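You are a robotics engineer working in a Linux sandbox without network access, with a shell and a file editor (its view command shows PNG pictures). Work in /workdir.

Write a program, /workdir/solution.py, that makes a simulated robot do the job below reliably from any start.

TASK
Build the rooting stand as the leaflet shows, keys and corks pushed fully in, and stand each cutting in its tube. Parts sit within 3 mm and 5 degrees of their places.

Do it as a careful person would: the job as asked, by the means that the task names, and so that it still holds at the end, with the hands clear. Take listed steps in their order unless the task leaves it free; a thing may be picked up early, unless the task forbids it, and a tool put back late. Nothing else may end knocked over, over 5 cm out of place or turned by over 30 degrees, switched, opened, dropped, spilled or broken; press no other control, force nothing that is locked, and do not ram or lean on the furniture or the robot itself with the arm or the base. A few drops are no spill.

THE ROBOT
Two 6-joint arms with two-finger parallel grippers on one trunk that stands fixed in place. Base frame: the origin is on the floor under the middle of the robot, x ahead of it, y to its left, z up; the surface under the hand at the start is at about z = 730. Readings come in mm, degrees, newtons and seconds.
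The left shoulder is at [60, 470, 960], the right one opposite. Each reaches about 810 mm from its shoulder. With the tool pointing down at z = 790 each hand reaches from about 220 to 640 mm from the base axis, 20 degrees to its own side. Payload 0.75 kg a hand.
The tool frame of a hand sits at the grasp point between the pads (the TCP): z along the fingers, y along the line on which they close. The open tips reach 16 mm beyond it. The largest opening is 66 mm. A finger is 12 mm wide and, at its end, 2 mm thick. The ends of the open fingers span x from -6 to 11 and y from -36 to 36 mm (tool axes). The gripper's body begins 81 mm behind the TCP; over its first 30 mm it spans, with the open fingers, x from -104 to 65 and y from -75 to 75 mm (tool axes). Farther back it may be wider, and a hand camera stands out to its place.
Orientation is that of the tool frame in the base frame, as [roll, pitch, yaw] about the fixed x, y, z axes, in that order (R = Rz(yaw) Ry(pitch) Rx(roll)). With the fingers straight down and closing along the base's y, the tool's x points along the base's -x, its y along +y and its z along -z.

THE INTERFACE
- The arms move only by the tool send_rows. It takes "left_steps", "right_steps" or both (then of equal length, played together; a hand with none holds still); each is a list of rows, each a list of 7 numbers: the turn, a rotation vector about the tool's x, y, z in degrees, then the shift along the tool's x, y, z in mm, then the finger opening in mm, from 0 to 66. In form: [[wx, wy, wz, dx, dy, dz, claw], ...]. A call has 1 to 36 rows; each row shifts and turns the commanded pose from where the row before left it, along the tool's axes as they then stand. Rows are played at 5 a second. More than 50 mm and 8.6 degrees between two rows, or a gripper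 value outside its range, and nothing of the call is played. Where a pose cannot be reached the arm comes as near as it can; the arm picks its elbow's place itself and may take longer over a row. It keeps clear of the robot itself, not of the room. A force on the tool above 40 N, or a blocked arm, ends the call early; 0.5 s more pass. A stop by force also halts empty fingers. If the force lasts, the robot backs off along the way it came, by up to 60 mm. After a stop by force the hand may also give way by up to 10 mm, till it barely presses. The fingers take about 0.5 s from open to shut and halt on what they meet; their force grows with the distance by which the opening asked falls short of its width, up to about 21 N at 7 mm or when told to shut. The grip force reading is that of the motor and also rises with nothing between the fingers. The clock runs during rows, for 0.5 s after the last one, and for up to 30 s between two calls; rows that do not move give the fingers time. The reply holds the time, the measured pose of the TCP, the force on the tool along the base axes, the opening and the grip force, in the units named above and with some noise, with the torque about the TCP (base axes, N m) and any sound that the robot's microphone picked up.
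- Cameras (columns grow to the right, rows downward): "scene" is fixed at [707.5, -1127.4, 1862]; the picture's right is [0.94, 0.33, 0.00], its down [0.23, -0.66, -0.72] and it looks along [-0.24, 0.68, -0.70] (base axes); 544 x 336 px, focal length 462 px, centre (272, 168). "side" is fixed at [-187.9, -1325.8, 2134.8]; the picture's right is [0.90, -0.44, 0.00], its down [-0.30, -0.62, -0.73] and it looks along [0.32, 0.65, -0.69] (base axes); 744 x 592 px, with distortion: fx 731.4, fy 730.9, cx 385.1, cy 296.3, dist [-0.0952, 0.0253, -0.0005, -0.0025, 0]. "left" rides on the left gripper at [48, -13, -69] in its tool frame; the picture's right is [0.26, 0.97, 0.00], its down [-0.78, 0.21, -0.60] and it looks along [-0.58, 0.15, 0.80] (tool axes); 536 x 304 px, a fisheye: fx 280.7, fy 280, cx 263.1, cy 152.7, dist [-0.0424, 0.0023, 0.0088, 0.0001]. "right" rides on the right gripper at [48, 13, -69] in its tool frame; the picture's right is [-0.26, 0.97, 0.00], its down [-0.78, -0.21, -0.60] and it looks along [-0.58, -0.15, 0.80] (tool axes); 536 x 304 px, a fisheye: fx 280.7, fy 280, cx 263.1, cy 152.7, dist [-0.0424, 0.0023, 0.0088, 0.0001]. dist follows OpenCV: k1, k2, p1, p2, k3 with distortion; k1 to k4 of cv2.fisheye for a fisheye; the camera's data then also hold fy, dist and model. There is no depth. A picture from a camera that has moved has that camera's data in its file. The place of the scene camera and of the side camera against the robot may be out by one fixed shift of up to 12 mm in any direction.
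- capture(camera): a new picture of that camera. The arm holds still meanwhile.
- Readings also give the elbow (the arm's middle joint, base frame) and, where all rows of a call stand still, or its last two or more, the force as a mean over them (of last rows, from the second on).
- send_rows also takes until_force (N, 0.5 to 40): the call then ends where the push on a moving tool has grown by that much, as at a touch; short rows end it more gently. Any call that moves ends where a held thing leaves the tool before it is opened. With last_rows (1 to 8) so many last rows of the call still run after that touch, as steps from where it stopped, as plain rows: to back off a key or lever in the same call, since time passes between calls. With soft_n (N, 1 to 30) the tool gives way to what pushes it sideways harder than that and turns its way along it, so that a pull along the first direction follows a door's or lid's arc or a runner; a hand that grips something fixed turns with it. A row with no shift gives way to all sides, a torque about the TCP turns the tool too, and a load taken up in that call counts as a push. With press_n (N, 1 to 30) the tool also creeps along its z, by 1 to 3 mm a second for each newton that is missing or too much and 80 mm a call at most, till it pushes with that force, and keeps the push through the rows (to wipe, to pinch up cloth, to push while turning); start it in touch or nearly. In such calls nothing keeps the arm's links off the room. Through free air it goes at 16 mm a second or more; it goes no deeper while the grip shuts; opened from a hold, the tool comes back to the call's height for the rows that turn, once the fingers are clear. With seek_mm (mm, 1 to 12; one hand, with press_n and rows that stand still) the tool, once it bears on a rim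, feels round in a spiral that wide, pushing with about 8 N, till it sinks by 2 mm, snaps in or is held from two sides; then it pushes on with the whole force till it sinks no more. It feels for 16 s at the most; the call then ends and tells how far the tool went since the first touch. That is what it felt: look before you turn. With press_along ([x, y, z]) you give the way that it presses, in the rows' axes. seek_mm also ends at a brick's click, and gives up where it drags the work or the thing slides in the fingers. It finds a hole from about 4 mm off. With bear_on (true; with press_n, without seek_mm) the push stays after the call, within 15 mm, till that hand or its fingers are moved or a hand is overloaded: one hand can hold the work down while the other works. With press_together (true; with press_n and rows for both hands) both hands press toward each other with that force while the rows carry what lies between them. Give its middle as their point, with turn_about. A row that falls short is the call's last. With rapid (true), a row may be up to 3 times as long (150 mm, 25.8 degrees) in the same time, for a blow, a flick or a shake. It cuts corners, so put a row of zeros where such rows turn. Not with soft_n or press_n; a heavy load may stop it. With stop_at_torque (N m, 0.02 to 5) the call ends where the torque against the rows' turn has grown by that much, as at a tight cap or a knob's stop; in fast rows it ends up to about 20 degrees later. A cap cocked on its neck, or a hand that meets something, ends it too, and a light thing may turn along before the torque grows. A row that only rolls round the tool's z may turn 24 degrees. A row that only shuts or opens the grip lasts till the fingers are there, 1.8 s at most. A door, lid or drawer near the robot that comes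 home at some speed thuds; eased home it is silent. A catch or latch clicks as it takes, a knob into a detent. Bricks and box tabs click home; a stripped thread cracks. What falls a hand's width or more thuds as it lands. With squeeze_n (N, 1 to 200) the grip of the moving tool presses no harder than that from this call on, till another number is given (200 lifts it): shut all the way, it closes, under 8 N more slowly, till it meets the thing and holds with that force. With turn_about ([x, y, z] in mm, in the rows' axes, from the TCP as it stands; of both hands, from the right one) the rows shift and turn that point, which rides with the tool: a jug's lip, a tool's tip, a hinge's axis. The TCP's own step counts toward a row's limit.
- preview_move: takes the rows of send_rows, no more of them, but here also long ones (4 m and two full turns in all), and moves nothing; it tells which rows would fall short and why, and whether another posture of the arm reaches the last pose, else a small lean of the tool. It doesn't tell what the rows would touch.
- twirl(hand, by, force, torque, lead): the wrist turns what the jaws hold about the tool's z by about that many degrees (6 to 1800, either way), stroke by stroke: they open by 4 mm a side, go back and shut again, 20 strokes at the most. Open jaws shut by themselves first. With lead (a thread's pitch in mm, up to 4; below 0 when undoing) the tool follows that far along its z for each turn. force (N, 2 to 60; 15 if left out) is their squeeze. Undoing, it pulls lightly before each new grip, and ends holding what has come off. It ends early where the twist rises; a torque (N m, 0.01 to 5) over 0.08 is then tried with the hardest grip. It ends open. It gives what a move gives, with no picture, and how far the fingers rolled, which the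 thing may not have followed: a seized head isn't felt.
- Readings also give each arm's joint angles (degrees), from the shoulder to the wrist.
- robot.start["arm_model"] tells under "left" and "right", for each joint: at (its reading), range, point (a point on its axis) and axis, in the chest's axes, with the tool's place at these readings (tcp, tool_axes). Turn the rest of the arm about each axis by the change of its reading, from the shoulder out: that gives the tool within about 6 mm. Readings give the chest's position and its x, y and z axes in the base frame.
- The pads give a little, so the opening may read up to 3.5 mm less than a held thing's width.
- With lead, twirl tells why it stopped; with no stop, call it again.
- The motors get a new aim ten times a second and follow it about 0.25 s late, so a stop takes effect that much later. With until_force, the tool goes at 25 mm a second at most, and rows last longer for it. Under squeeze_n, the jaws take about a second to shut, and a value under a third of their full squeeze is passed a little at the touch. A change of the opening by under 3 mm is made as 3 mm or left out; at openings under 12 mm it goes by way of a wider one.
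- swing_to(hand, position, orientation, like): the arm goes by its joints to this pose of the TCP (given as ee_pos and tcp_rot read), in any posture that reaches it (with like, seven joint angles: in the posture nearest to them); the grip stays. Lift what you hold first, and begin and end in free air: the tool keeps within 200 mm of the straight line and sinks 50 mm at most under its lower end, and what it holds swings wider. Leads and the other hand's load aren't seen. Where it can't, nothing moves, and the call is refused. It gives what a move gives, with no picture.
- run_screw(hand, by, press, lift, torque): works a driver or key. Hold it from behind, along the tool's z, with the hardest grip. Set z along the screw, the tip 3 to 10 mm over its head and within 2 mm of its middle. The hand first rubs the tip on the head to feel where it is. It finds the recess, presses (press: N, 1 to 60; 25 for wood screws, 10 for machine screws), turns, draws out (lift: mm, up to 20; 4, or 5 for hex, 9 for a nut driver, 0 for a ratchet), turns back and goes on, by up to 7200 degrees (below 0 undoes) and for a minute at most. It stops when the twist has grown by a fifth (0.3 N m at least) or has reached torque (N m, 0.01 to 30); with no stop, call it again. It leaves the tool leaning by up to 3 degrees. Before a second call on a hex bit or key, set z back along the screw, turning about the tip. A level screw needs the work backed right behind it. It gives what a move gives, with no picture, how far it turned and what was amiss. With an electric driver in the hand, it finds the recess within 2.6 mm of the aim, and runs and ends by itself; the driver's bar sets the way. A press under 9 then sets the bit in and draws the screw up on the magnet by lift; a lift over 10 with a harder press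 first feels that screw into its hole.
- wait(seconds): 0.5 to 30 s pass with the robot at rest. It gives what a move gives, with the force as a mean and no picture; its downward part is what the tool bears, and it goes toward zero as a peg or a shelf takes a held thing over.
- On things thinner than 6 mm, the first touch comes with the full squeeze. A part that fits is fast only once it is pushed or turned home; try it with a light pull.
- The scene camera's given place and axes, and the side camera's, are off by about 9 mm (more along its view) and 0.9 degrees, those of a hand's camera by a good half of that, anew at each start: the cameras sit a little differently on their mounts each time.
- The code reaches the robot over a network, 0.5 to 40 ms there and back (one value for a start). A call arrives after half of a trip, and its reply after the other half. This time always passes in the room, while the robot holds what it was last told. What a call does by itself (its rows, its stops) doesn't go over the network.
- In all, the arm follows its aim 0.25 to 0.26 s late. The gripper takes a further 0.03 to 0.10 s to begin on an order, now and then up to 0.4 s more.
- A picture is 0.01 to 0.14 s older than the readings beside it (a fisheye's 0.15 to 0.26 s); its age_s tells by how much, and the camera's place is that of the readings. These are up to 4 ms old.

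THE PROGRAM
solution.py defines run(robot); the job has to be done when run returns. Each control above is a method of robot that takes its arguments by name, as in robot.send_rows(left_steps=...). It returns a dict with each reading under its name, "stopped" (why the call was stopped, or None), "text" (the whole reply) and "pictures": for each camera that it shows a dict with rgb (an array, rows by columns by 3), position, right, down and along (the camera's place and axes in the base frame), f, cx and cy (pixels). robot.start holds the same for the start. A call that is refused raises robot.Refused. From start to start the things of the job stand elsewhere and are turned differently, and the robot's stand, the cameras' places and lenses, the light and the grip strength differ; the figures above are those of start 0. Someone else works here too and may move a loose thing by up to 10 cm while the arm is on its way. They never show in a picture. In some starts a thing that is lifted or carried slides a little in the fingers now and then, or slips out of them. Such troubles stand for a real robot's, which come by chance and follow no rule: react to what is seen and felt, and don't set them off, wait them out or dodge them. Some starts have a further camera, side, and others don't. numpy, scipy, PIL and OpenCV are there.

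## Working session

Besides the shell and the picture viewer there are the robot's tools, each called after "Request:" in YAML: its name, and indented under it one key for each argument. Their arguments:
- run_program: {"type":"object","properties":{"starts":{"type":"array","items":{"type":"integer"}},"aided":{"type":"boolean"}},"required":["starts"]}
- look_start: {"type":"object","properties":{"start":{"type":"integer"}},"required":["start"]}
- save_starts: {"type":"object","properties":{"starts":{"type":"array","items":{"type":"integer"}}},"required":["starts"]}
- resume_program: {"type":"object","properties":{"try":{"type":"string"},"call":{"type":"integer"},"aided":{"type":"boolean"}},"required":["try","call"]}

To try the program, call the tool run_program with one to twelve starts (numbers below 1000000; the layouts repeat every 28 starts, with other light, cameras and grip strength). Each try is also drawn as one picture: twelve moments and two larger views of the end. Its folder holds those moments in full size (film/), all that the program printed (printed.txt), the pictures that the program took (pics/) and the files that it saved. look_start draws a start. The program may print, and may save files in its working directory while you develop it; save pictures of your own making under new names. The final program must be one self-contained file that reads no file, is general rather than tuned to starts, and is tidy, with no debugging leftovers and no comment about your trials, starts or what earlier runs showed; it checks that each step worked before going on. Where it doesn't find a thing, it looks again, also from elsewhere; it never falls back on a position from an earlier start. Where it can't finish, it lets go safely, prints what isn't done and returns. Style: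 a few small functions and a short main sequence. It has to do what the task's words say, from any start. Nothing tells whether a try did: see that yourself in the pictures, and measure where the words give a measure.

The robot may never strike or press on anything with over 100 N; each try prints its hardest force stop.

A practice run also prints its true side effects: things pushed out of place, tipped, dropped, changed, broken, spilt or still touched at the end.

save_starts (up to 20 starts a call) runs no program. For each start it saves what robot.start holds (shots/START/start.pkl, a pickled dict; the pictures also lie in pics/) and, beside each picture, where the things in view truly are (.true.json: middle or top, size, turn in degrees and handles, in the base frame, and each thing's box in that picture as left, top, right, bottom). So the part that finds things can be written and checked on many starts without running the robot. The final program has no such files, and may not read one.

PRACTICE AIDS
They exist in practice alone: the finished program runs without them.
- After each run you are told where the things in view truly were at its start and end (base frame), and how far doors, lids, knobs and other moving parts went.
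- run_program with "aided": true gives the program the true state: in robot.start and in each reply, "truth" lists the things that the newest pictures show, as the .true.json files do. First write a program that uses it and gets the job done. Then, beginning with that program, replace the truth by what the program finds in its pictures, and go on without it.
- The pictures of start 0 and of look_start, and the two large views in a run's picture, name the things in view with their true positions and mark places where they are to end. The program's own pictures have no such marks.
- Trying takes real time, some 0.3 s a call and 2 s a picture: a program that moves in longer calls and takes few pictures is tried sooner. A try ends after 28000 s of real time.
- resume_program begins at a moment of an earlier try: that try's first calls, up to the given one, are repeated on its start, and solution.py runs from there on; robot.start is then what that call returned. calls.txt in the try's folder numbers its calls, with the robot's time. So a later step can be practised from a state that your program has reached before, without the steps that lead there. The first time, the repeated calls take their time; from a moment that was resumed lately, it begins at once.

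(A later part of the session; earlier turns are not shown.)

Request:
run_program:
  starts: [0,11,12,13,14,15,16,17,18]
  aided: true

```text
start 0: the program ran to its end; ended at 101 s after 52 calls; force stops 0; side effects: none; picture: runs/008_start0/film.png
truly, at the start (base frame, mm): stand base middle [501.0, 36.0, 740.0], turned -92.0 degrees; stand upright middle [468.0, 202.0, 794.0], turned -90.0 degrees; tenon key middle [368.0, 151.0, 745.0], turned -69.0 degrees; stand upright middle [556.0, 202.0, 794.0], turned -90.0 degrees; tenon key middle [258.0, 293.0, 745.0], turned -166.0 degrees; wide rail middle [470.0, 354.0, 743.0], turned 0.0 degrees; narrow rail middle [470.0, 274.0, 743.0], turned 0.0 degrees; rooting tube middle [285.0, -250.0, 788.0], turned 83.0 degrees; green cutting middle [442.0, -270.0, 830.0], turned -30.0 degrees; rooting tube middle [573.0, -190.0, 788.0], turned -12.0 degrees; purple cutting middle [543.0, -268.0, 832.0], turned -30.0 degrees; rooting tube middle [525.0, -198.0, 788.0], turned 112.0 degrees; red cutting middle [342.0, -270.0, 829.0], turned -30.0 degrees; cork collar middle [282.0, -116.0, 748.0], turned 126.0 degrees; cork collar middle [371.0, -191.0, 748.0], turned 47.0 degrees; cork collar middle [621.0, -293.0, 742.0], turned -28.0 degrees
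truly, at the end (base frame, mm): stand base middle [501.0, 36.0, 740.0], turned -92.0 degrees; stand upright middle [468.0, 202.0, 794.0], turned -90.0 degrees; tenon key middle [368.0, 151.0, 745.0], turned -69.0 degrees; stand upright middle [556.0, 202.0, 794.0], turned -90.0 degrees; tenon key middle [258.0, 293.0, 745.0], turned -166.0 degrees; wide rail middle [470.0, 354.0, 743.0], turned 0.0 degrees; narrow rail middle [470.0, 274.0, 743.0], turned 0.0 degrees; rooting tube middle [285.0, -250.0, 788.0], turned 83.0 degrees; green cutting middle [442.0, -270.0, 830.0], turned -30.0 degrees; rooting tube middle [573.0, -190.0, 788.0], turned -12.0 degrees; purple cutting middle [543.0, -268.0, 832.0], turned -30.0 degrees; rooting tube middle [525.0, -198.0, 788.0], turned 112.0 degrees; red cutting middle [342.0, -270.0, 829.0], turned -30.0 degrees; cork collar middle [282.0, -116.0, 748.0], turned 126.0 degrees; cork collar middle [371.0, -191.0, 748.0], turned 47.0 degrees; cork collar middle [621.0, -293.0, 742.0], turned -28.0 degrees

start 11: the program ran to its end; ended at 105 s after 52 calls; force stops 0; side effects: none; picture: runs/008_start11/film.png
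truly, at the start (base frame, mm): stand base middle [493.0, 26.0, 740.0], turned -2.0 degrees; stand upright middle [514.0, 146.0, 794.0], turned -89.0 degrees; tenon key middle [375.0, 208.0, 749.0], turned 81.0 degrees; stand upright middle [602.0, 147.0, 794.0], turned -89.0 degrees; tenon key middle [318.0, 107.0, 747.0], turned 23.0 degrees; wide rail middle [513.0, 298.0, 743.0], turned 1.0 degrees; narrow rail middle [515.0, 218.0, 743.0], turned 1.0 degrees; rooting tube middle [622.0, -211.0, 788.0], turned -66.0 degrees; green cutting middle [499.0, -327.0, 830.0], turned -29.0 degrees; rooting tube middle [623.0, -160.0, 788.0], turned 152.0 degrees; purple cutting middle [600.0, -321.0, 832.0], turned -29.0 degrees; rooting tube middle [342.0, -223.0, 788.0], turned -175.0 degrees; red cutting middle [399.0, -327.0, 829.0], turned -29.0 degrees; cork collar middle [324.0, -324.0, 742.0], turned -67.0 degrees; cork collar middle [332.0, -132.0, 740.0], turned -137.0 degrees; cork collar middle [470.0, -235.0, 748.0], turned 11.0 degrees
truly, at the end (base frame, mm): stand base middle [493.0, 26.0, 740.0], turned -2.0 degrees; stand upright middle [514.0, 146.0, 794.0], turned -89.0 degrees; tenon key middle [375.0, 208.0, 749.0], turned 81.0 degrees; stand upright middle [602.0, 147.0, 794.0], turned -89.0 degrees; tenon key middle [318.0, 107.0, 747.0], turned 23.0 degrees; wide rail middle [513.0, 298.0, 743.0], turned 1.0 degrees; narrow rail middle [515.0, 218.0, 743.0], turned 1.0 degrees; rooting tube middle [622.0, -211.0, 788.0], turned -66.0 degrees; green cutting middle [499.0, -327.0, 830.0], turned -29.0 degrees; rooting tube middle [623.0, -160.0, 788.0], turned 152.0 degrees; purple cutting middle [600.0, -321.0, 832.0], turned -29.0 degrees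; rooting tube middle [342.0, -223.0, 788.0], turned -175.0 degrees; red cutting middle [399.0, -327.0, 829.0], turned -29.0 degrees; cork collar middle [324.0, -324.0, 742.0], turned -67.0 degrees; cork collar middle [332.0, -132.0, 740.0], turned -137.0 degrees; cork collar middle [470.0, -235.0, 748.0], turned 11.0 degrees

start 12: the program ran to its end; ended at 104 s after 52 calls; force stops 0; side effects: none; picture: runs/008_start12/film.png
truly, at the start (base frame, mm): stand base middle [441.0, -27.0, 740.0], turned 170.0 degrees; stand upright middle [512.0, 146.0, 794.0], turned -91.0 degrees; tenon key middle [384.0, 93.0, 737.0], turned -176.0 degrees; stand upright middle [600.0, 144.0, 794.0], turned -91.0 degrees; tenon key middle [314.0, 183.0, 748.0], turned 32.0 degrees; wide rail middle [517.0, 298.0, 743.0], turned -1.0 degrees; narrow rail middle [515.0, 218.0, 743.0], turned -1.0 degrees; rooting tube middle [633.0, -190.0, 788.0], turned -83.0 degrees; green cutting middle [504.0, -326.0, 830.0], turned -34.0 degrees; rooting tube middle [596.0, -235.0, 788.0], turned -161.0 degrees; purple cutting middle [605.0, -328.0, 832.0], turned -34.0 degrees; rooting tube middle [424.0, -257.0, 788.0], turned -59.0 degrees; red cutting middle [404.0, -317.0, 829.0], turned -34.0 degrees; cork collar middle [331.0, -267.0, 742.0], turned -121.0 degrees; cork collar middle [322.0, -136.0, 740.0], turned 172.0 degrees; cork collar middle [681.0, -328.0, 742.0], turned 62.0 degrees
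truly, at the end (base frame, mm): stand base middle [441.0, -27.0, 740.0], turned 170.0 degrees; stand upright middle [512.0, 146.0, 794.0], turned -91.0 degrees; tenon key middle [384.0, 93.0, 737.0], turned -176.0 degrees; stand upright middle [600.0, 144.0, 794.0], turned -91.0 degrees; tenon key middle [314.0, 183.0, 748.0], turned 32.0 degrees; wide rail middle [517.0, 298.0, 743.0], turned -1.0 degrees; narrow rail middle [515.0, 218.0, 743.0], turned -1.0 degrees; rooting tube middle [633.0, -190.0, 788.0], turned -83.0 degrees; green cutting middle [504.0, -326.0, 830.0], turned -34.0 degrees; rooting tube middle [596.0, -235.0, 788.0], turned -161.0 degrees; purple cutting middle [605.0, -328.0, 832.0], turned -34.0 degrees; rooting tube middle [424.0, -257.0, 788.0], turned -59.0 degrees; red cutting middle [404.0, -317.0, 829.0], turned -34.0 degrees; cork collar middle [331.0, -267.0, 742.0], turned -121.0 degrees; cork collar middle [322.0, -136.0, 740.0], turned 172.0 degrees; cork collar middle [681.0, -328.0, 742.0], turned 62.0 degrees

start 13: the program ran to its end; ended at 102 s after 52 calls; force stops 0; side effects: none; picture: runs/008_start13/film.png
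truly, at the start (base frame, mm): stand base middle [502.0, 147.0, 740.0], turned 170.0 degrees; stand upright middle [468.0, 302.0, 794.0], turned -90.0 degrees; tenon key middle [316.0, 428.0, 749.0], turned -175.0 degrees; stand upright middle [556.0, 302.0, 794.0], turned -90.0 degrees; tenon key middle [269.0, 308.0, 748.0], turned -18.0 degrees; wide rail middle [470.0, 454.0, 743.0], turned 0.0 degrees; narrow rail middle [470.0, 374.0, 743.0], turned 0.0 degrees; rooting tube middle [378.0, 56.0, 743.0], turned -2.0 degrees; green cutting middle [454.0, -187.0, 830.0], turned -31.0 degrees; rooting tube middle [298.0, -178.0, 788.0], turned 99.0 degrees; purple cutting middle [555.0, -186.0, 832.0], turned -31.0 degrees; rooting tube middle [661.0, -82.0, 767.0], turned -29.0 degrees; red cutting middle [354.0, -186.0, 829.0], turned -31.0 degrees; cork collar middle [457.0, -124.0, 748.0], turned -83.0 degrees; cork collar middle [556.0, -71.0, 748.0], turned 22.0 degrees; cork collar middle [272.0, -64.0, 742.0], turned -95.0 degrees
truly, at the end (base frame, mm): stand base middle [502.0, 147.0, 740.0], turned 170.0 degrees; stand upright middle [468.0, 302.0, 794.0], turned -90.0 degrees; tenon key middle [316.0, 428.0, 749.0], turned -175.0 degrees; stand upright middle [556.0, 302.0, 794.0], turned -90.0 degrees; tenon key middle [269.0, 308.0, 748.0], turned -18.0 degrees; wide rail middle [470.0, 454.0, 743.0], turned 0.0 degrees; narrow rail middle [470.0, 374.0, 743.0], turned 0.0 degrees; rooting tube middle [378.0, 56.0, 743.0], turned -2.0 degrees; green cutting middle [454.0, -187.0, 830.0], turned -31.0 degrees; rooting tube middle [298.0, -178.0, 788.0], turned 99.0 degrees; purple cutting middle [555.0, -186.0, 832.0], turned -31.0 degrees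; rooting tube middle [661.0, -82.0, 767.0], turned -29.0 degrees; red cutting middle [354.0, -186.0, 829.0], turned -31.0 degrees; cork collar middle [457.0, -124.0, 748.0], turned -83.0 degrees; cork collar middle [556.0, -71.0, 748.0], turned 22.0 degrees; cork collar middle [272.0, -64.0, 742.0], turned -95.0 degrees

start 14: the program ran to its end; ended at 104 s after 52 calls; force stops 0; side effects: none; picture: runs/008_start14/film.png
truly, at the start (base frame, mm): stand base middle [539.0, -11.0, 740.0], turned 39.0 degrees; stand upright middle [564.0, 143.0, 794.0], turned -91.0 degrees; tenon key middle [361.0, 127.0, 746.0], turned 149.0 degrees; stand upright middle [652.0, 142.0, 794.0], turned -91.0 degrees; tenon key middle [408.0, 274.0, 749.0], turned -50.0 degrees; wide rail middle [569.0, 295.0, 743.0], turned -1.0 degrees; narrow rail middle [568.0, 215.0, 743.0], turned -1.0 degrees; rooting tube middle [723.0, -239.0, 780.0], turned -123.0 degrees; green cutting middle [542.0, -317.0, 830.0], turned -28.0 degrees; rooting tube middle [360.0, -177.0, 780.0], turned 119.0 degrees; purple cutting middle [643.0, -309.0, 832.0], turned -28.0 degrees; rooting tube middle [516.0, -99.0, 757.0], turned 103.0 degrees; red cutting middle [442.0, -319.0, 829.0], turned -28.0 degrees; cork collar middle [461.0, -243.0, 748.0], turned -159.0 degrees; cork collar middle [507.0, -251.0, 748.0], turned -88.0 degrees; cork collar middle [383.0, -336.0, 748.0], turned -159.0 degrees
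truly, at the end (base frame, mm): stand base middle [539.0, -11.0, 740.0], turned 39.0 degrees; stand upright middle [564.0, 143.0, 794.0], turned -91.0 degrees; tenon key middle [361.0, 127.0, 746.0], turned 149.0 degrees; stand upright middle [652.0, 142.0, 794.0], turned -91.0 degrees; tenon key middle [408.0, 274.0, 749.0], turned -50.0 degrees; wide rail middle [569.0, 295.0, 743.0], turned -1.0 degrees; narrow rail middle [568.0, 215.0, 743.0], turned -1.0 degrees; rooting tube middle [723.0, -239.0, 780.0], turned -123.0 degrees; green cutting middle [542.0, -317.0, 830.0], turned -28.0 degrees; rooting tube middle [360.0, -177.0, 780.0], turned 119.0 degrees; purple cutting middle [643.0, -309.0, 832.0], turned -28.0 degrees; rooting tube middle [516.0, -99.0, 757.0], turned 103.0 degrees; red cutting middle [442.0, -319.0, 829.0], turned -28.0 degrees; cork collar middle [461.0, -243.0, 748.0], turned -159.0 degrees; cork collar middle [507.0, -251.0, 748.0], turned -88.0 degrees; cork collar middle [383.0, -336.0, 748.0], turned -159.0 degrees

start 15: the program ran to its end; ended at 104 s after 52 calls; force stops 0; side effects: none; picture: runs/008_start15/film.png
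truly, at the start (base frame, mm): stand base middle [519.0, 37.0, 740.0], turned 144.0 degrees; stand upright middle [456.0, 199.0, 794.0], turned -91.0 degrees; tenon key middle [389.0, 190.0, 749.0], turned -92.0 degrees; stand upright middle [543.0, 198.0, 794.0], turned -91.0 degrees; tenon key middle [312.0, 156.0, 737.0], turned -170.0 degrees; wide rail middle [459.0, 351.0, 743.0], turned -1.0 degrees; narrow rail middle [458.0, 271.0, 743.0], turned -1.0 degrees; rooting tube middle [483.0, -187.0, 788.0], turned 148.0 degrees; green cutting middle [437.0, -269.0, 830.0], turned -30.0 degrees; rooting tube middle [643.0, -186.0, 772.0], turned -117.0 degrees; purple cutting middle [538.0, -265.0, 832.0], turned -30.0 degrees; rooting tube middle [569.0, -108.0, 788.0], turned 67.0 degrees; red cutting middle [337.0, -267.0, 829.0], turned -30.0 degrees; cork collar middle [620.0, -295.0, 740.0], turned -42.0 degrees; cork collar middle [360.0, -175.0, 748.0], turned -33.0 degrees; cork collar middle [264.0, -270.0, 740.0], turned -150.0 degrees
truly, at the end (base frame, mm): stand base middle [519.0, 37.0, 740.0], turned 144.0 degrees; stand upright middle [456.0, 199.0, 794.0], turned -91.0 degrees; tenon key middle [389.0, 190.0, 749.0], turned -92.0 degrees; stand upright middle [543.0, 198.0, 794.0], turned -91.0 degrees; tenon key middle [312.0, 156.0, 737.0], turned -170.0 degrees; wide rail middle [459.0, 351.0, 743.0], turned -1.0 degrees; narrow rail middle [458.0, 271.0, 743.0], turned -1.0 degrees; rooting tube middle [483.0, -187.0, 788.0], turned 148.0 degrees; green cutting middle [437.0, -269.0, 830.0], turned -30.0 degrees; rooting tube middle [643.0, -186.0, 772.0], turned -117.0 degrees; purple cutting middle [538.0, -265.0, 832.0], turned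 -30.0 degrees; rooting tube middle [569.0, -108.0, 788.0], turned 67.0 degrees; red cutting middle [337.0, -267.0, 829.0], turned -30.0 degrees; cork collar middle [620.0, -295.0, 740.0], turned -42.0 degrees; cork collar middle [360.0, -175.0, 748.0], turned -33.0 degrees; cork collar middle [264.0, -270.0, 740.0], turned -150.0 degrees

start 16: the program ran to its end; ended at 104 s after 52 calls; force stops 0; side effects: none; picture: runs/008_start16/film.png
truly, at the start (base frame, mm): stand base middle [478.0, 96.0, 740.0], turned 8.0 degrees; stand upright middle [468.0, 252.0, 794.0], turned -90.0 degrees; tenon key middle [317.0, 316.0, 749.0], turned 49.0 degrees; stand upright middle [556.0, 252.0, 794.0], turned -90.0 degrees; tenon key middle [288.0, 266.0, 749.0], turned 169.0 degrees; wide rail middle [470.0, 404.0, 743.0], turned 0.0 degrees; narrow rail middle [470.0, 324.0, 743.0], turned 0.0 degrees; rooting tube middle [632.0, -135.0, 769.0], turned 124.0 degrees; green cutting middle [426.0, -207.0, 830.0], turned -29.0 degrees; rooting tube middle [287.0, 33.0, 743.0], turned 1.0 degrees; purple cutting middle [527.0, -201.0, 832.0], turned -29.0 degrees; rooting tube middle [294.0, -101.0, 788.0], turned -69.0 degrees; red cutting middle [326.0, -206.0, 829.0], turned -29.0 degrees; cork collar middle [546.0, -49.0, 748.0], turned -96.0 degrees; cork collar middle [408.0, -115.0, 748.0], turned -64.0 degrees; cork collar middle [501.0, -154.0, 748.0], turned 172.0 degrees
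truly, at the end (base frame, mm): stand base middle [478.0, 96.0, 740.0], turned 8.0 degrees; stand upright middle [468.0, 252.0, 794.0], turned -90.0 degrees; tenon key middle [317.0, 316.0, 749.0], turned 49.0 degrees; stand upright middle [556.0, 252.0, 794.0], turned -90.0 degrees; tenon key middle [288.0, 266.0, 749.0], turned 169.0 degrees; wide rail middle [470.0, 404.0, 743.0], turned 0.0 degrees; narrow rail middle [470.0, 324.0, 743.0], turned 0.0 degrees; rooting tube middle [632.0, -135.0, 769.0], turned 124.0 degrees; green cutting middle [426.0, -207.0, 830.0], turned -29.0 degrees; rooting tube middle [287.0, 33.0, 743.0], turned 1.0 degrees; purple cutting middle [527.0, -201.0, 832.0], turned -29.0 degrees; rooting tube middle [294.0, -101.0, 788.0], turned -69.0 degrees; red cutting middle [326.0, -206.0, 829.0], turned -29.0 degrees; cork collar middle [546.0, -49.0, 748.0], turned -96.0 degrees; cork collar middle [408.0, -115.0, 748.0], turned -64.0 degrees; cork collar middle [501.0, -154.0, 748.0], turned 172.0 degrees

start 17: the program ran to its end; ended at 104 s after 52 calls; force stops 0; side effects: none; picture: runs/008_start17/film.png
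truly, at the start (base frame, mm): stand base middle [545.0, -15.0, 740.0], turned 32.0 degrees; stand upright middle [498.0, 163.0, 794.0], turned -91.0 degrees; tenon key middle [314.0, 269.0, 749.0], turned 119.0 degrees; stand upright middle [586.0, 163.0, 794.0], turned -91.0 degrees; tenon key middle [392.0, 153.0, 749.0], turned -18.0 degrees; wide rail middle [501.0, 315.0, 743.0], turned -1.0 degrees; narrow rail middle [501.0, 235.0, 743.0], turned -1.0 degrees; rooting tube middle [411.0, -273.0, 788.0], turned -29.0 degrees; green cutting middle [486.0, -331.0, 830.0], turned -28.0 degrees; rooting tube middle [477.0, -266.0, 788.0], turned 140.0 degrees; purple cutting middle [586.0, -323.0, 832.0], turned -28.0 degrees; rooting tube middle [321.0, -98.0, 743.0], turned -175.0 degrees; red cutting middle [386.0, -333.0, 829.0], turned -28.0 degrees; cork collar middle [633.0, -235.0, 748.0], turned 82.0 degrees; cork collar middle [624.0, -170.0, 748.0], turned 145.0 degrees; cork collar middle [302.0, -300.0, 743.0], turned -135.0 degrees
truly, at the end (base frame, mm): stand base middle [545.0, -15.0, 740.0], turned 32.0 degrees; stand upright middle [498.0, 163.0, 794.0], turned -91.0 degrees; tenon key middle [314.0, 269.0, 749.0], turned 119.0 degrees; stand upright middle [586.0, 163.0, 794.0], turned -91.0 degrees; tenon key middle [392.0, 153.0, 749.0], turned -18.0 degrees; wide rail middle [501.0, 315.0, 743.0], turned -1.0 degrees; narrow rail middle [501.0, 235.0, 743.0], turned -1.0 degrees; rooting tube middle [411.0, -273.0, 788.0], turned -29.0 degrees; green cutting middle [486.0, -331.0, 830.0], turned -28.0 degrees; rooting tube middle [477.0, -266.0, 788.0], turned 140.0 degrees; purple cutting middle [586.0, -323.0, 832.0], turned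 -28.0 degrees; rooting tube middle [321.0, -98.0, 743.0], turned -175.0 degrees; red cutting middle [386.0, -333.0, 829.0], turned -28.0 degrees; cork collar middle [633.0, -235.0, 748.0], turned 82.0 degrees; cork collar middle [624.0, -170.0, 748.0], turned 145.0 degrees; cork collar middle [302.0, -300.0, 743.0], turned -135.0 degrees

start 18: the program ran to its end; ended at 104 s after 52 calls; force stops 0; side effects: none; picture: runs/008_start18/film.png
truly, at the start (base frame, mm): stand base middle [444.0, 103.0, 740.0], turned -18.0 degrees; stand upright middle [518.0, 252.0, 794.0], turned -90.0 degrees; tenon key middle [332.0, 359.0, 749.0], turned 114.0 degrees; stand upright middle [606.0, 252.0, 794.0], turned -90.0 degrees; tenon key middle [314.0, 294.0, 746.0], turned -46.0 degrees; wide rail middle [520.0, 404.0, 743.0], turned 0.0 degrees; narrow rail middle [520.0, 324.0, 743.0], turned 0.0 degrees; rooting tube middle [418.0, -173.0, 788.0], turned -105.0 degrees; green cutting middle [487.0, -219.0, 830.0], turned -30.0 degrees; rooting tube middle [596.0, -90.0, 788.0], turned -54.0 degrees; purple cutting middle [588.0, -215.0, 832.0], turned -30.0 degrees; rooting tube middle [702.0, -145.0, 757.0], turned 74.0 degrees; red cutting middle [387.0, -217.0, 829.0], turned -30.0 degrees; cork collar middle [339.0, -108.0, 748.0], turned 77.0 degrees; cork collar middle [540.0, -146.0, 748.0], turned 3.0 degrees; cork collar middle [311.0, -209.0, 740.0], turned -66.0 degrees
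truly, at the end (base frame, mm): stand base middle [444.0, 103.0, 740.0], turned -18.0 degrees; stand upright middle [518.0, 252.0, 794.0], turned -90.0 degrees; tenon key middle [332.0, 359.0, 749.0], turned 114.0 degrees; stand upright middle [606.0, 252.0, 794.0], turned -90.0 degrees; tenon key middle [314.0, 294.0, 746.0], turned -46.0 degrees; wide rail middle [520.0, 404.0, 743.0], turned 0.0 degrees; narrow rail middle [520.0, 324.0, 743.0], turned 0.0 degrees; rooting tube middle [418.0, -173.0, 788.0], turned -105.0 degrees; green cutting middle [487.0, -219.0, 830.0], turned -30.0 degrees; rooting tube middle [596.0, -90.0, 788.0], turned -54.0 degrees; purple cutting middle [588.0, -215.0, 832.0], turned -30.0 degrees; rooting tube middle [702.0, -145.0, 757.0], turned 74.0 degrees; red cutting middle [387.0, -217.0, 829.0], turned -30.0 degrees; cork collar middle [339.0, -108.0, 748.0], turned 77.0 degrees; cork collar middle [540.0, -146.0, 748.0], turned 3.0 degrees; cork collar middle [311.0, -209.0, 740.0], turned -66.0 degrees
```

Request:
run_program:
  starts: [19,20,21,22,23,24,25,26,27]
  aided: true

```text
start 19: the program ran to its end; ended at 104 s after 52 calls; force stops 0; side effects: none; picture: runs/009_start19/film.png
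truly, at the start (base frame, mm): stand base middle [520.0, -12.0, 740.0], turned -90.0 degrees; stand upright middle [518.0, 152.0, 794.0], turned -90.0 degrees; tenon key middle [413.0, 131.0, 749.0], turned 90.0 degrees; stand upright middle [606.0, 152.0, 794.0], turned -90.0 degrees; tenon key middle [305.0, 228.0, 737.0], turned -97.0 degrees; wide rail middle [468.0, 309.0, 743.0], turned -1.0 degrees; narrow rail middle [539.0, 220.0, 743.0], turned 4.0 degrees; rooting tube middle [402.0, -131.0, 780.0], turned 41.0 degrees; green cutting middle [496.0, -318.0, 830.0], turned -29.0 degrees; rooting tube middle [339.0, -73.0, 743.0], turned -175.0 degrees; purple cutting middle [597.0, -313.0, 832.0], turned -29.0 degrees; rooting tube middle [595.0, -214.0, 788.0], turned -160.0 degrees; red cutting middle [397.0, -316.0, 829.0], turned -29.0 degrees; cork collar middle [642.0, -219.0, 748.0], turned 5.0 degrees; cork collar middle [322.0, -348.0, 743.0], turned 81.0 degrees; cork collar middle [313.0, -269.0, 740.0], turned 58.0 degrees
truly, at the end (base frame, mm): stand base middle [520.0, -12.0, 740.0], turned -90.0 degrees; stand upright middle [518.0, 152.0, 794.0], turned -90.0 degrees; tenon key middle [413.0, 131.0, 749.0], turned 90.0 degrees; stand upright middle [606.0, 152.0, 794.0], turned -90.0 degrees; tenon key middle [305.0, 228.0, 737.0], turned -97.0 degrees; wide rail middle [468.0, 309.0, 743.0], turned -1.0 degrees; narrow rail middle [539.0, 220.0, 743.0], turned 4.0 degrees; rooting tube middle [402.0, -131.0, 780.0], turned 41.0 degrees; green cutting middle [496.0, -318.0, 830.0], turned -29.0 degrees; rooting tube middle [339.0, -73.0, 743.0], turned -175.0 degrees; purple cutting middle [597.0, -313.0, 832.0], turned -29.0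 degrees; rooting tube middle [595.0, -214.0, 788.0], turned -160.0 degrees; red cutting middle [397.0, -316.0, 829.0], turned -29.0 degrees; cork collar middle [642.0, -219.0, 748.0], turned 5.0 degrees; cork collar middle [322.0, -348.0, 743.0], turned 81.0 degrees; cork collar middle [313.0, -269.0, 740.0], turned 58.0 degrees

start 20: the program ran to its end; ended at 103 s after 52 calls; force stops 0; side effects: none; picture: runs/009_start20/film.png
truly, at the start (base frame, mm): stand base middle [475.0, 143.0, 740.0], turned -16.0 degrees; stand upright middle [448.0, 312.0, 794.0], turned -90.0 degrees; tenon key middle [379.0, 321.0, 749.0], turned -33.0 degrees; stand upright middle [536.0, 311.0, 794.0], turned -90.0 degrees; tenon key middle [289.0, 401.0, 749.0], turned 99.0 degrees; wide rail middle [452.0, 464.0, 743.0], turned 0.0 degrees; narrow rail middle [451.0, 384.0, 743.0], turned 0.0 degrees; rooting tube middle [353.0, -92.0, 788.0], turned -105.0 degrees; green cutting middle [437.0, -169.0, 830.0], turned -30.0 degrees; rooting tube middle [356.0, 17.0, 780.0], turned -118.0 degrees; purple cutting middle [538.0, -165.0, 832.0], turned -30.0 degrees; rooting tube middle [497.0, -89.0, 788.0], turned 117.0 degrees; red cutting middle [337.0, -167.0, 829.0], turned -30.0 degrees; cork collar middle [262.0, -42.0, 740.0], turned -83.0 degrees; cork collar middle [262.0, -182.0, 740.0], turned 169.0 degrees; cork collar middle [428.0, -77.0, 748.0], turned 167.0 degrees
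truly, at the end (base frame, mm): stand base middle [475.0, 143.0, 740.0], turned -16.0 degrees; stand upright middle [448.0, 312.0, 794.0], turned -90.0 degrees; tenon key middle [379.0, 321.0, 749.0], turned -33.0 degrees; stand upright middle [536.0, 311.0, 794.0], turned -90.0 degrees; tenon key middle [289.0, 401.0, 749.0], turned 99.0 degrees; wide rail middle [452.0, 464.0, 743.0], turned 0.0 degrees; narrow rail middle [451.0, 384.0, 743.0], turned 0.0 degrees; rooting tube middle [353.0, -92.0, 788.0], turned -105.0 degrees; green cutting middle [437.0, -169.0, 830.0], turned -30.0 degrees; rooting tube middle [356.0, 17.0, 780.0], turned -118.0 degrees; purple cutting middle [538.0, -165.0, 832.0], turned -30.0 degrees; rooting tube middle [497.0, -89.0, 788.0], turned 117.0 degrees; red cutting middle [337.0, -167.0, 829.0], turned -30.0 degrees; cork collar middle [262.0, -42.0, 740.0], turned -83.0 degrees; cork collar middle [262.0, -182.0, 740.0], turned 169.0 degrees; cork collar middle [428.0, -77.0, 748.0], turned 167.0 degrees

start 21: the program ran to its end; ended at 106 s after 52 calls; force stops 0; side effects: none; picture: runs/009_start21/film.png
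truly, at the start (base frame, mm): stand base middle [492.0, 43.0, 740.0], turned 15.0 degrees; stand upright middle [468.0, 202.0, 794.0], turned -90.0 degrees; tenon key middle [373.0, 195.0, 749.0], turned -47.0 degrees; stand upright middle [556.0, 202.0, 794.0], turned -90.0 degrees; tenon key middle [288.0, 169.0, 749.0], turned -119.0 degrees; wide rail middle [470.0, 354.0, 743.0], turned 0.0 degrees; narrow rail middle [470.0, 274.0, 743.0], turned 0.0 degrees; rooting tube middle [274.0, -84.0, 780.0], turned -13.0 degrees; green cutting middle [437.0, -269.0, 830.0], turned -30.0 degrees; rooting tube middle [573.0, -117.0, 788.0], turned -3.0 degrees; purple cutting middle [538.0, -265.0, 832.0], turned -30.0 degrees; rooting tube middle [306.0, -129.0, 788.0], turned -105.0 degrees; red cutting middle [342.0, -270.0, 829.0], turned -30.0 degrees; cork collar middle [373.0, -218.0, 748.0], turned 175.0 degrees; cork collar middle [547.0, -184.0, 748.0], turned 11.0 degrees; cork collar middle [622.0, -188.0, 740.0], turned 38.0 degrees
truly, at the end (base frame, mm): stand base middle [492.0, 43.0, 740.0], turned 15.0 degrees; stand upright middle [468.0, 202.0, 794.0], turned -90.0 degrees; tenon key middle [373.0, 195.0, 749.0], turned -47.0 degrees; stand upright middle [556.0, 202.0, 794.0], turned -90.0 degrees; tenon key middle [288.0, 169.0, 749.0], turned -119.0 degrees; wide rail middle [470.0, 354.0, 743.0], turned 0.0 degrees; narrow rail middle [470.0, 274.0, 743.0], turned 0.0 degrees; rooting tube middle [274.0, -84.0, 780.0], turned -13.0 degrees; green cutting middle [437.0, -269.0, 830.0], turned -30.0 degrees; rooting tube middle [573.0, -117.0, 788.0], turned -3.0 degrees; purple cutting middle [538.0, -265.0, 832.0], turned -30.0 degrees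; rooting tube middle [306.0, -129.0, 788.0], turned -105.0 degrees; red cutting middle [342.0, -270.0, 829.0], turned -30.0 degrees; cork collar middle [373.0, -218.0, 748.0], turned 175.0 degrees; cork collar middle [547.0, -184.0, 748.0], turned 11.0 degrees; cork collar middle [622.0, -188.0, 740.0], turned 38.0 degrees

start 22: the program ran to its end; ended at 105 s after 52 calls; force stops 0; side effects: none; picture: runs/009_start22/film.png
truly, at the start (base frame, mm): stand base middle [541.0, 136.0, 740.0], turned 96.0 degrees; stand upright middle [468.0, 302.0, 794.0], turned -90.0 degrees; tenon key middle [329.0, 298.0, 749.0], turned 169.0 degrees; stand upright middle [556.0, 302.0, 794.0], turned -90.0 degrees; tenon key middle [256.0, 387.0, 737.0], turned -101.0 degrees; wide rail middle [470.0, 454.0, 743.0], turned 0.0 degrees; narrow rail middle [470.0, 374.0, 743.0], turned 0.0 degrees; rooting tube middle [567.0, -94.0, 788.0], turned 97.0 degrees; green cutting middle [437.0, -169.0, 830.0], turned -30.0 degrees; rooting tube middle [277.0, -176.0, 788.0], turned -149.0 degrees; purple cutting middle [538.0, -165.0, 832.0], turned -30.0 degrees; rooting tube middle [279.0, 17.0, 780.0], turned -87.0 degrees; red cutting middle [337.0, -167.0, 829.0], turned -30.0 degrees; cork collar middle [355.0, -95.0, 748.0], turned -168.0 degrees; cork collar middle [366.0, 18.0, 740.0], turned -95.0 degrees; cork collar middle [515.0, -76.0, 748.0], turned 148.0 degrees
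truly, at the end (base frame, mm): stand base middle [541.0, 136.0, 740.0], turned 96.0 degrees; stand upright middle [468.0, 302.0, 794.0], turned -90.0 degrees; tenon key middle [329.0, 298.0, 749.0], turned 169.0 degrees; stand upright middle [556.0, 302.0, 794.0], turned -90.0 degrees; tenon key middle [256.0, 387.0, 737.0], turned -101.0 degrees; wide rail middle [470.0, 454.0, 743.0], turned 0.0 degrees; narrow rail middle [470.0, 374.0, 743.0], turned 0.0 degrees; rooting tube middle [567.0, -94.0, 788.0], turned 97.0 degrees; green cutting middle [437.0, -169.0, 830.0], turned -30.0 degrees; rooting tube middle [277.0, -176.0, 788.0], turned -149.0 degrees; purple cutting middle [538.0, -165.0, 832.0], turned -30.0 degrees; rooting tube middle [279.0, 17.0, 780.0], turned -87.0 degrees; red cutting middle [337.0, -167.0, 829.0], turned -30.0 degrees; cork collar middle [355.0, -95.0, 748.0], turned -168.0 degrees; cork collar middle [366.0, 18.0, 740.0], turned -95.0 degrees; cork collar middle [515.0, -76.0, 748.0], turned 148.0 degrees

start 23: the program ran to its end; ended at 103 s after 52 calls; force stops 0; side effects: none; picture: runs/009_start23/film.png
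truly, at the start (base frame, mm): stand base middle [426.0, 61.0, 740.0], turned 31.0 degrees; stand upright middle [468.0, 202.0, 794.0], turned -90.0 degrees; tenon key middle [256.0, 197.0, 745.0], turned -163.0 degrees; stand upright middle [556.0, 202.0, 794.0], turned -90.0 degrees; tenon key middle [286.0, 271.0, 749.0], turned 18.0 degrees; wide rail middle [470.0, 354.0, 743.0], turned 0.0 degrees; narrow rail middle [470.0, 274.0, 743.0], turned 0.0 degrees; rooting tube middle [377.0, -40.0, 756.0], turned 175.0 degrees; green cutting middle [475.0, -255.0, 830.0], turned -19.0 degrees; rooting tube middle [270.0, -57.0, 743.0], turned 12.0 degrees; purple cutting middle [574.0, -235.0, 832.0], turned -19.0 degrees; rooting tube middle [544.0, -102.0, 788.0], turned -52.0 degrees; red cutting middle [377.0, -273.0, 829.0], turned -19.0 degrees; cork collar middle [308.0, -254.0, 748.0], turned 109.0 degrees; cork collar middle [599.0, -155.0, 748.0], turned 35.0 degrees; cork collar middle [364.0, -181.0, 748.0], turned -18.0 degrees
truly, at the end (base frame, mm): stand base middle [426.0, 61.0, 740.0], turned 31.0 degrees; stand upright middle [468.0, 202.0, 794.0], turned -90.0 degrees; tenon key middle [256.0, 197.0, 745.0], turned -163.0 degrees; stand upright middle [556.0, 202.0, 794.0], turned -90.0 degrees; tenon key middle [286.0, 271.0, 749.0], turned 18.0 degrees; wide rail middle [470.0, 354.0, 743.0], turned 0.0 degrees; narrow rail middle [470.0, 274.0, 743.0], turned 0.0 degrees; rooting tube middle [377.0, -40.0, 756.0], turned 175.0 degrees; green cutting middle [475.0, -255.0, 830.0], turned -19.0 degrees; rooting tube middle [270.0, -57.0, 743.0], turned 12.0 degrees; purple cutting middle [574.0, -235.0, 832.0], turned -19.0 degrees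; rooting tube middle [544.0, -102.0, 788.0], turned -52.0 degrees; red cutting middle [377.0, -273.0, 829.0], turned -19.0 degrees; cork collar middle [308.0, -254.0, 748.0], turned 109.0 degrees; cork collar middle [599.0, -155.0, 748.0], turned 35.0 degrees; cork collar middle [364.0, -181.0, 748.0], turned -18.0 degrees

start 24: the program ran to its end; ended at 103 s after 52 calls; force stops 0; side effects: none; picture: runs/009_start24/film.png
truly, at the start (base frame, mm): stand base middle [424.0, 36.0, 740.0], turned 12.0 degrees; stand upright middle [469.0, 186.0, 794.0], turned -86.0 degrees; tenon key middle [315.0, 284.0, 749.0], turned 77.0 degrees; stand upright middle [557.0, 192.0, 794.0], turned -86.0 degrees; tenon key middle [267.0, 250.0, 749.0], turned -159.0 degrees; wide rail middle [460.0, 337.0, 743.0], turned 4.0 degrees; narrow rail middle [466.0, 258.0, 743.0], turned 4.0 degrees; rooting tube middle [277.0, -115.0, 788.0], turned -55.0 degrees; green cutting middle [443.0, -235.0, 830.0], turned -24.0 degrees; rooting tube middle [323.0, -175.0, 788.0], turned -79.0 degrees; purple cutting middle [543.0, -220.0, 832.0], turned -24.0 degrees; rooting tube middle [619.0, -160.0, 780.0], turned 36.0 degrees; red cutting middle [344.0, -243.0, 829.0], turned -24.0 degrees; cork collar middle [557.0, -159.0, 748.0], turned -8.0 degrees; cork collar middle [470.0, -164.0, 748.0], turned -175.0 degrees; cork collar middle [547.0, -111.0, 748.0], turned 122.0 degrees
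truly, at the end (base frame, mm): stand base middle [424.0, 36.0, 740.0], turned 12.0 degrees; stand upright middle [469.0, 186.0, 794.0], turned -86.0 degrees; tenon key middle [315.0, 284.0, 749.0], turned 77.0 degrees; stand upright middle [557.0, 192.0, 794.0], turned -86.0 degrees; tenon key middle [267.0, 250.0, 749.0], turned -159.0 degrees; wide rail middle [460.0, 337.0, 743.0], turned 4.0 degrees; narrow rail middle [466.0, 258.0, 743.0], turned 4.0 degrees; rooting tube middle [277.0, -115.0, 788.0], turned -55.0 degrees; green cutting middle [443.0, -235.0, 830.0], turned -24.0 degrees; rooting tube middle [323.0, -175.0, 788.0], turned -79.0 degrees; purple cutting middle [543.0, -220.0, 832.0], turned -24.0 degrees; rooting tube middle [619.0, -160.0, 780.0], turned 36.0 degrees; red cutting middle [344.0, -243.0, 829.0], turned -24.0 degrees; cork collar middle [557.0, -159.0, 748.0], turned -8.0 degrees; cork collar middle [470.0, -164.0, 748.0], turned -175.0 degrees; cork collar middle [547.0, -111.0, 748.0], turned 122.0 degrees

start 25: the program ran to its end; ended at 103 s after 52 calls; force stops 0; side effects: none; picture: runs/009_start25/film.png
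truly, at the start (base frame, mm): stand base middle [477.0, 24.0, 740.0], turned -22.0 degrees; stand upright middle [455.0, 187.0, 794.0], turned -87.0 degrees; tenon key middle [365.0, 180.0, 749.0], turned -87.0 degrees; stand upright middle [543.0, 192.0, 794.0], turned -87.0 degrees; tenon key middle [261.0, 240.0, 749.0], turned 92.0 degrees; wide rail middle [449.0, 339.0, 743.0], turned 3.0 degrees; narrow rail middle [453.0, 259.0, 743.0], turned 3.0 degrees; rooting tube middle [378.0, -165.0, 788.0], turned 105.0 degrees; green cutting middle [443.0, -255.0, 830.0], turned -29.0 degrees; rooting tube middle [587.0, -188.0, 788.0], turned 44.0 degrees; purple cutting middle [544.0, -249.0, 832.0], turned -29.0 degrees; rooting tube middle [660.0, -101.0, 765.0], turned 77.0 degrees; red cutting middle [343.0, -254.0, 829.0], turned -29.0 degrees; cork collar middle [294.0, -206.0, 748.0], turned 52.0 degrees; cork collar middle [304.0, -133.0, 748.0], turned 135.0 degrees; cork collar middle [267.0, -266.0, 742.0], turned -116.0 degrees
truly, at the end (base frame, mm): stand base middle [477.0, 24.0, 740.0], turned -22.0 degrees; stand upright middle [455.0, 187.0, 794.0], turned -87.0 degrees; tenon key middle [365.0, 180.0, 749.0], turned -87.0 degrees; stand upright middle [543.0, 192.0, 794.0], turned -87.0 degrees; tenon key middle [261.0, 240.0, 749.0], turned 92.0 degrees; wide rail middle [449.0, 339.0, 743.0], turned 3.0 degrees; narrow rail middle [453.0, 259.0, 743.0], turned 3.0 degrees; rooting tube middle [378.0, -165.0, 788.0], turned 105.0 degrees; green cutting middle [443.0, -255.0, 830.0], turned -29.0 degrees; rooting tube middle [587.0, -188.0, 788.0], turned 44.0 degrees; purple cutting middle [544.0, -249.0, 832.0], turned -29.0 degrees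; rooting tube middle [660.0, -101.0, 765.0], turned 77.0 degrees; red cutting middle [343.0, -254.0, 829.0], turned -29.0 degrees; cork collar middle [294.0, -206.0, 748.0], turned 52.0 degrees; cork collar middle [304.0, -133.0, 748.0], turned 135.0 degrees; cork collar middle [267.0, -266.0, 742.0], turned -116.0 degrees

start 26: the program ran to its end; ended at 103 s after 52 calls; force stops 0; side effects: none; picture: runs/009_start26/film.png
truly, at the start (base frame, mm): stand base middle [475.0, 77.0, 740.0], turned -6.0 degrees; stand upright middle [468.0, 202.0, 794.0], turned -90.0 degrees; tenon key middle [378.0, 177.0, 749.0], turned -160.0 degrees; stand upright middle [556.0, 202.0, 794.0], turned -90.0 degrees; tenon key middle [274.0, 205.0, 749.0], turned 163.0 degrees; wide rail middle [470.0, 354.0, 743.0], turned 0.0 degrees; narrow rail middle [470.0, 274.0, 743.0], turned 0.0 degrees; rooting tube middle [339.0, -83.0, 780.0], turned 60.0 degrees; green cutting middle [437.0, -269.0, 830.0], turned -30.0 degrees; rooting tube middle [258.0, -217.0, 780.0], turned -118.0 degrees; purple cutting middle [538.0, -265.0, 832.0], turned -30.0 degrees; rooting tube middle [421.0, -194.0, 788.0], turned 11.0 degrees; red cutting middle [338.0, -267.0, 829.0], turned -30.0 degrees; cork collar middle [552.0, -163.0, 748.0], turned -129.0 degrees; cork collar middle [263.0, -266.0, 740.0], turned 3.0 degrees; cork collar middle [369.0, -194.0, 748.0], turned 4.0 degrees
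truly, at the end (base frame, mm): stand base middle [475.0, 77.0, 740.0], turned -6.0 degrees; stand upright middle [468.0, 202.0, 794.0], turned -90.0 degrees; tenon key middle [378.0, 177.0, 749.0], turned -160.0 degrees; stand upright middle [556.0, 202.0, 794.0], turned -90.0 degrees; tenon key middle [274.0, 205.0, 749.0], turned 163.0 degrees; wide rail middle [470.0, 354.0, 743.0], turned 0.0 degrees; narrow rail middle [470.0, 274.0, 743.0], turned 0.0 degrees; rooting tube middle [339.0, -83.0, 780.0], turned 60.0 degrees; green cutting middle [437.0, -269.0, 830.0], turned -30.0 degrees; rooting tube middle [258.0, -217.0, 780.0], turned -118.0 degrees; purple cutting middle [538.0, -265.0, 832.0], turned -30.0 degrees; rooting tube middle [421.0, -194.0, 788.0], turned 11.0 degrees; red cutting middle [338.0, -267.0, 829.0], turned -30.0 degrees; cork collar middle [552.0, -163.0, 748.0], turned -129.0 degrees; cork collar middle [263.0, -266.0, 740.0], turned 3.0 degrees; cork collar middle [369.0, -194.0, 748.0], turned 4.0 degrees

start 27: the program ran to its end; ended at 104 s after 52 calls; force stops 0; side effects: none; picture: runs/009_start27/film.png
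truly, at the start (base frame, mm): stand base middle [401.0, 125.0, 740.0], turned 6.0 degrees; stand upright middle [468.0, 252.0, 794.0], turned -90.0 degrees; tenon key middle [378.0, 250.0, 749.0], turned -90.0 degrees; stand upright middle [556.0, 252.0, 794.0], turned -90.0 degrees; tenon key middle [260.0, 220.0, 741.0], turned 143.0 degrees; wide rail middle [470.0, 404.0, 743.0], turned 0.0 degrees; narrow rail middle [470.0, 324.0, 743.0], turned 0.0 degrees; rooting tube middle [652.0, -58.0, 758.0], turned 76.0 degrees; green cutting middle [437.0, -219.0, 830.0], turned -30.0 degrees; rooting tube middle [547.0, -114.0, 788.0], turned -56.0 degrees; purple cutting middle [538.0, -215.0, 832.0], turned -30.0 degrees; rooting tube middle [488.0, -82.0, 793.0], turned -90.0 degrees; red cutting middle [337.0, -217.0, 829.0], turned -30.0 degrees; cork collar middle [298.0, -33.0, 742.0], turned -5.0 degrees; cork collar middle [413.0, -132.0, 748.0], turned 176.0 degrees; cork collar middle [480.0, -152.0, 748.0], turned -90.0 degrees
truly, at the end (base frame, mm): stand base middle [401.0, 125.0, 740.0], turned 6.0 degrees; stand upright middle [468.0, 252.0, 794.0], turned -90.0 degrees; tenon key middle [378.0, 250.0, 749.0], turned -90.0 degrees; stand upright middle [556.0, 252.0, 794.0], turned -90.0 degrees; tenon key middle [260.0, 220.0, 741.0], turned 143.0 degrees; wide rail middle [470.0, 404.0, 743.0], turned 0.0 degrees; narrow rail middle [470.0, 324.0, 743.0], turned 0.0 degrees; rooting tube middle [652.0, -58.0, 758.0], turned 76.0 degrees; green cutting middle [437.0, -219.0, 830.0], turned -30.0 degrees; rooting tube middle [547.0, -114.0, 788.0], turned -56.0 degrees; purple cutting middle [538.0, -215.0, 832.0], turned -30.0 degrees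; rooting tube middle [488.0, -82.0, 793.0], turned -90.0 degrees; red cutting middle [337.0, -217.0, 829.0], turned -30.0 degrees; cork collar middle [298.0, -33.0, 742.0], turned -5.0 degrees; cork collar middle [413.0, -132.0, 748.0], turned 176.0 degrees; cork collar middle [480.0, -152.0, 748.0], turned -90.0 degrees
```

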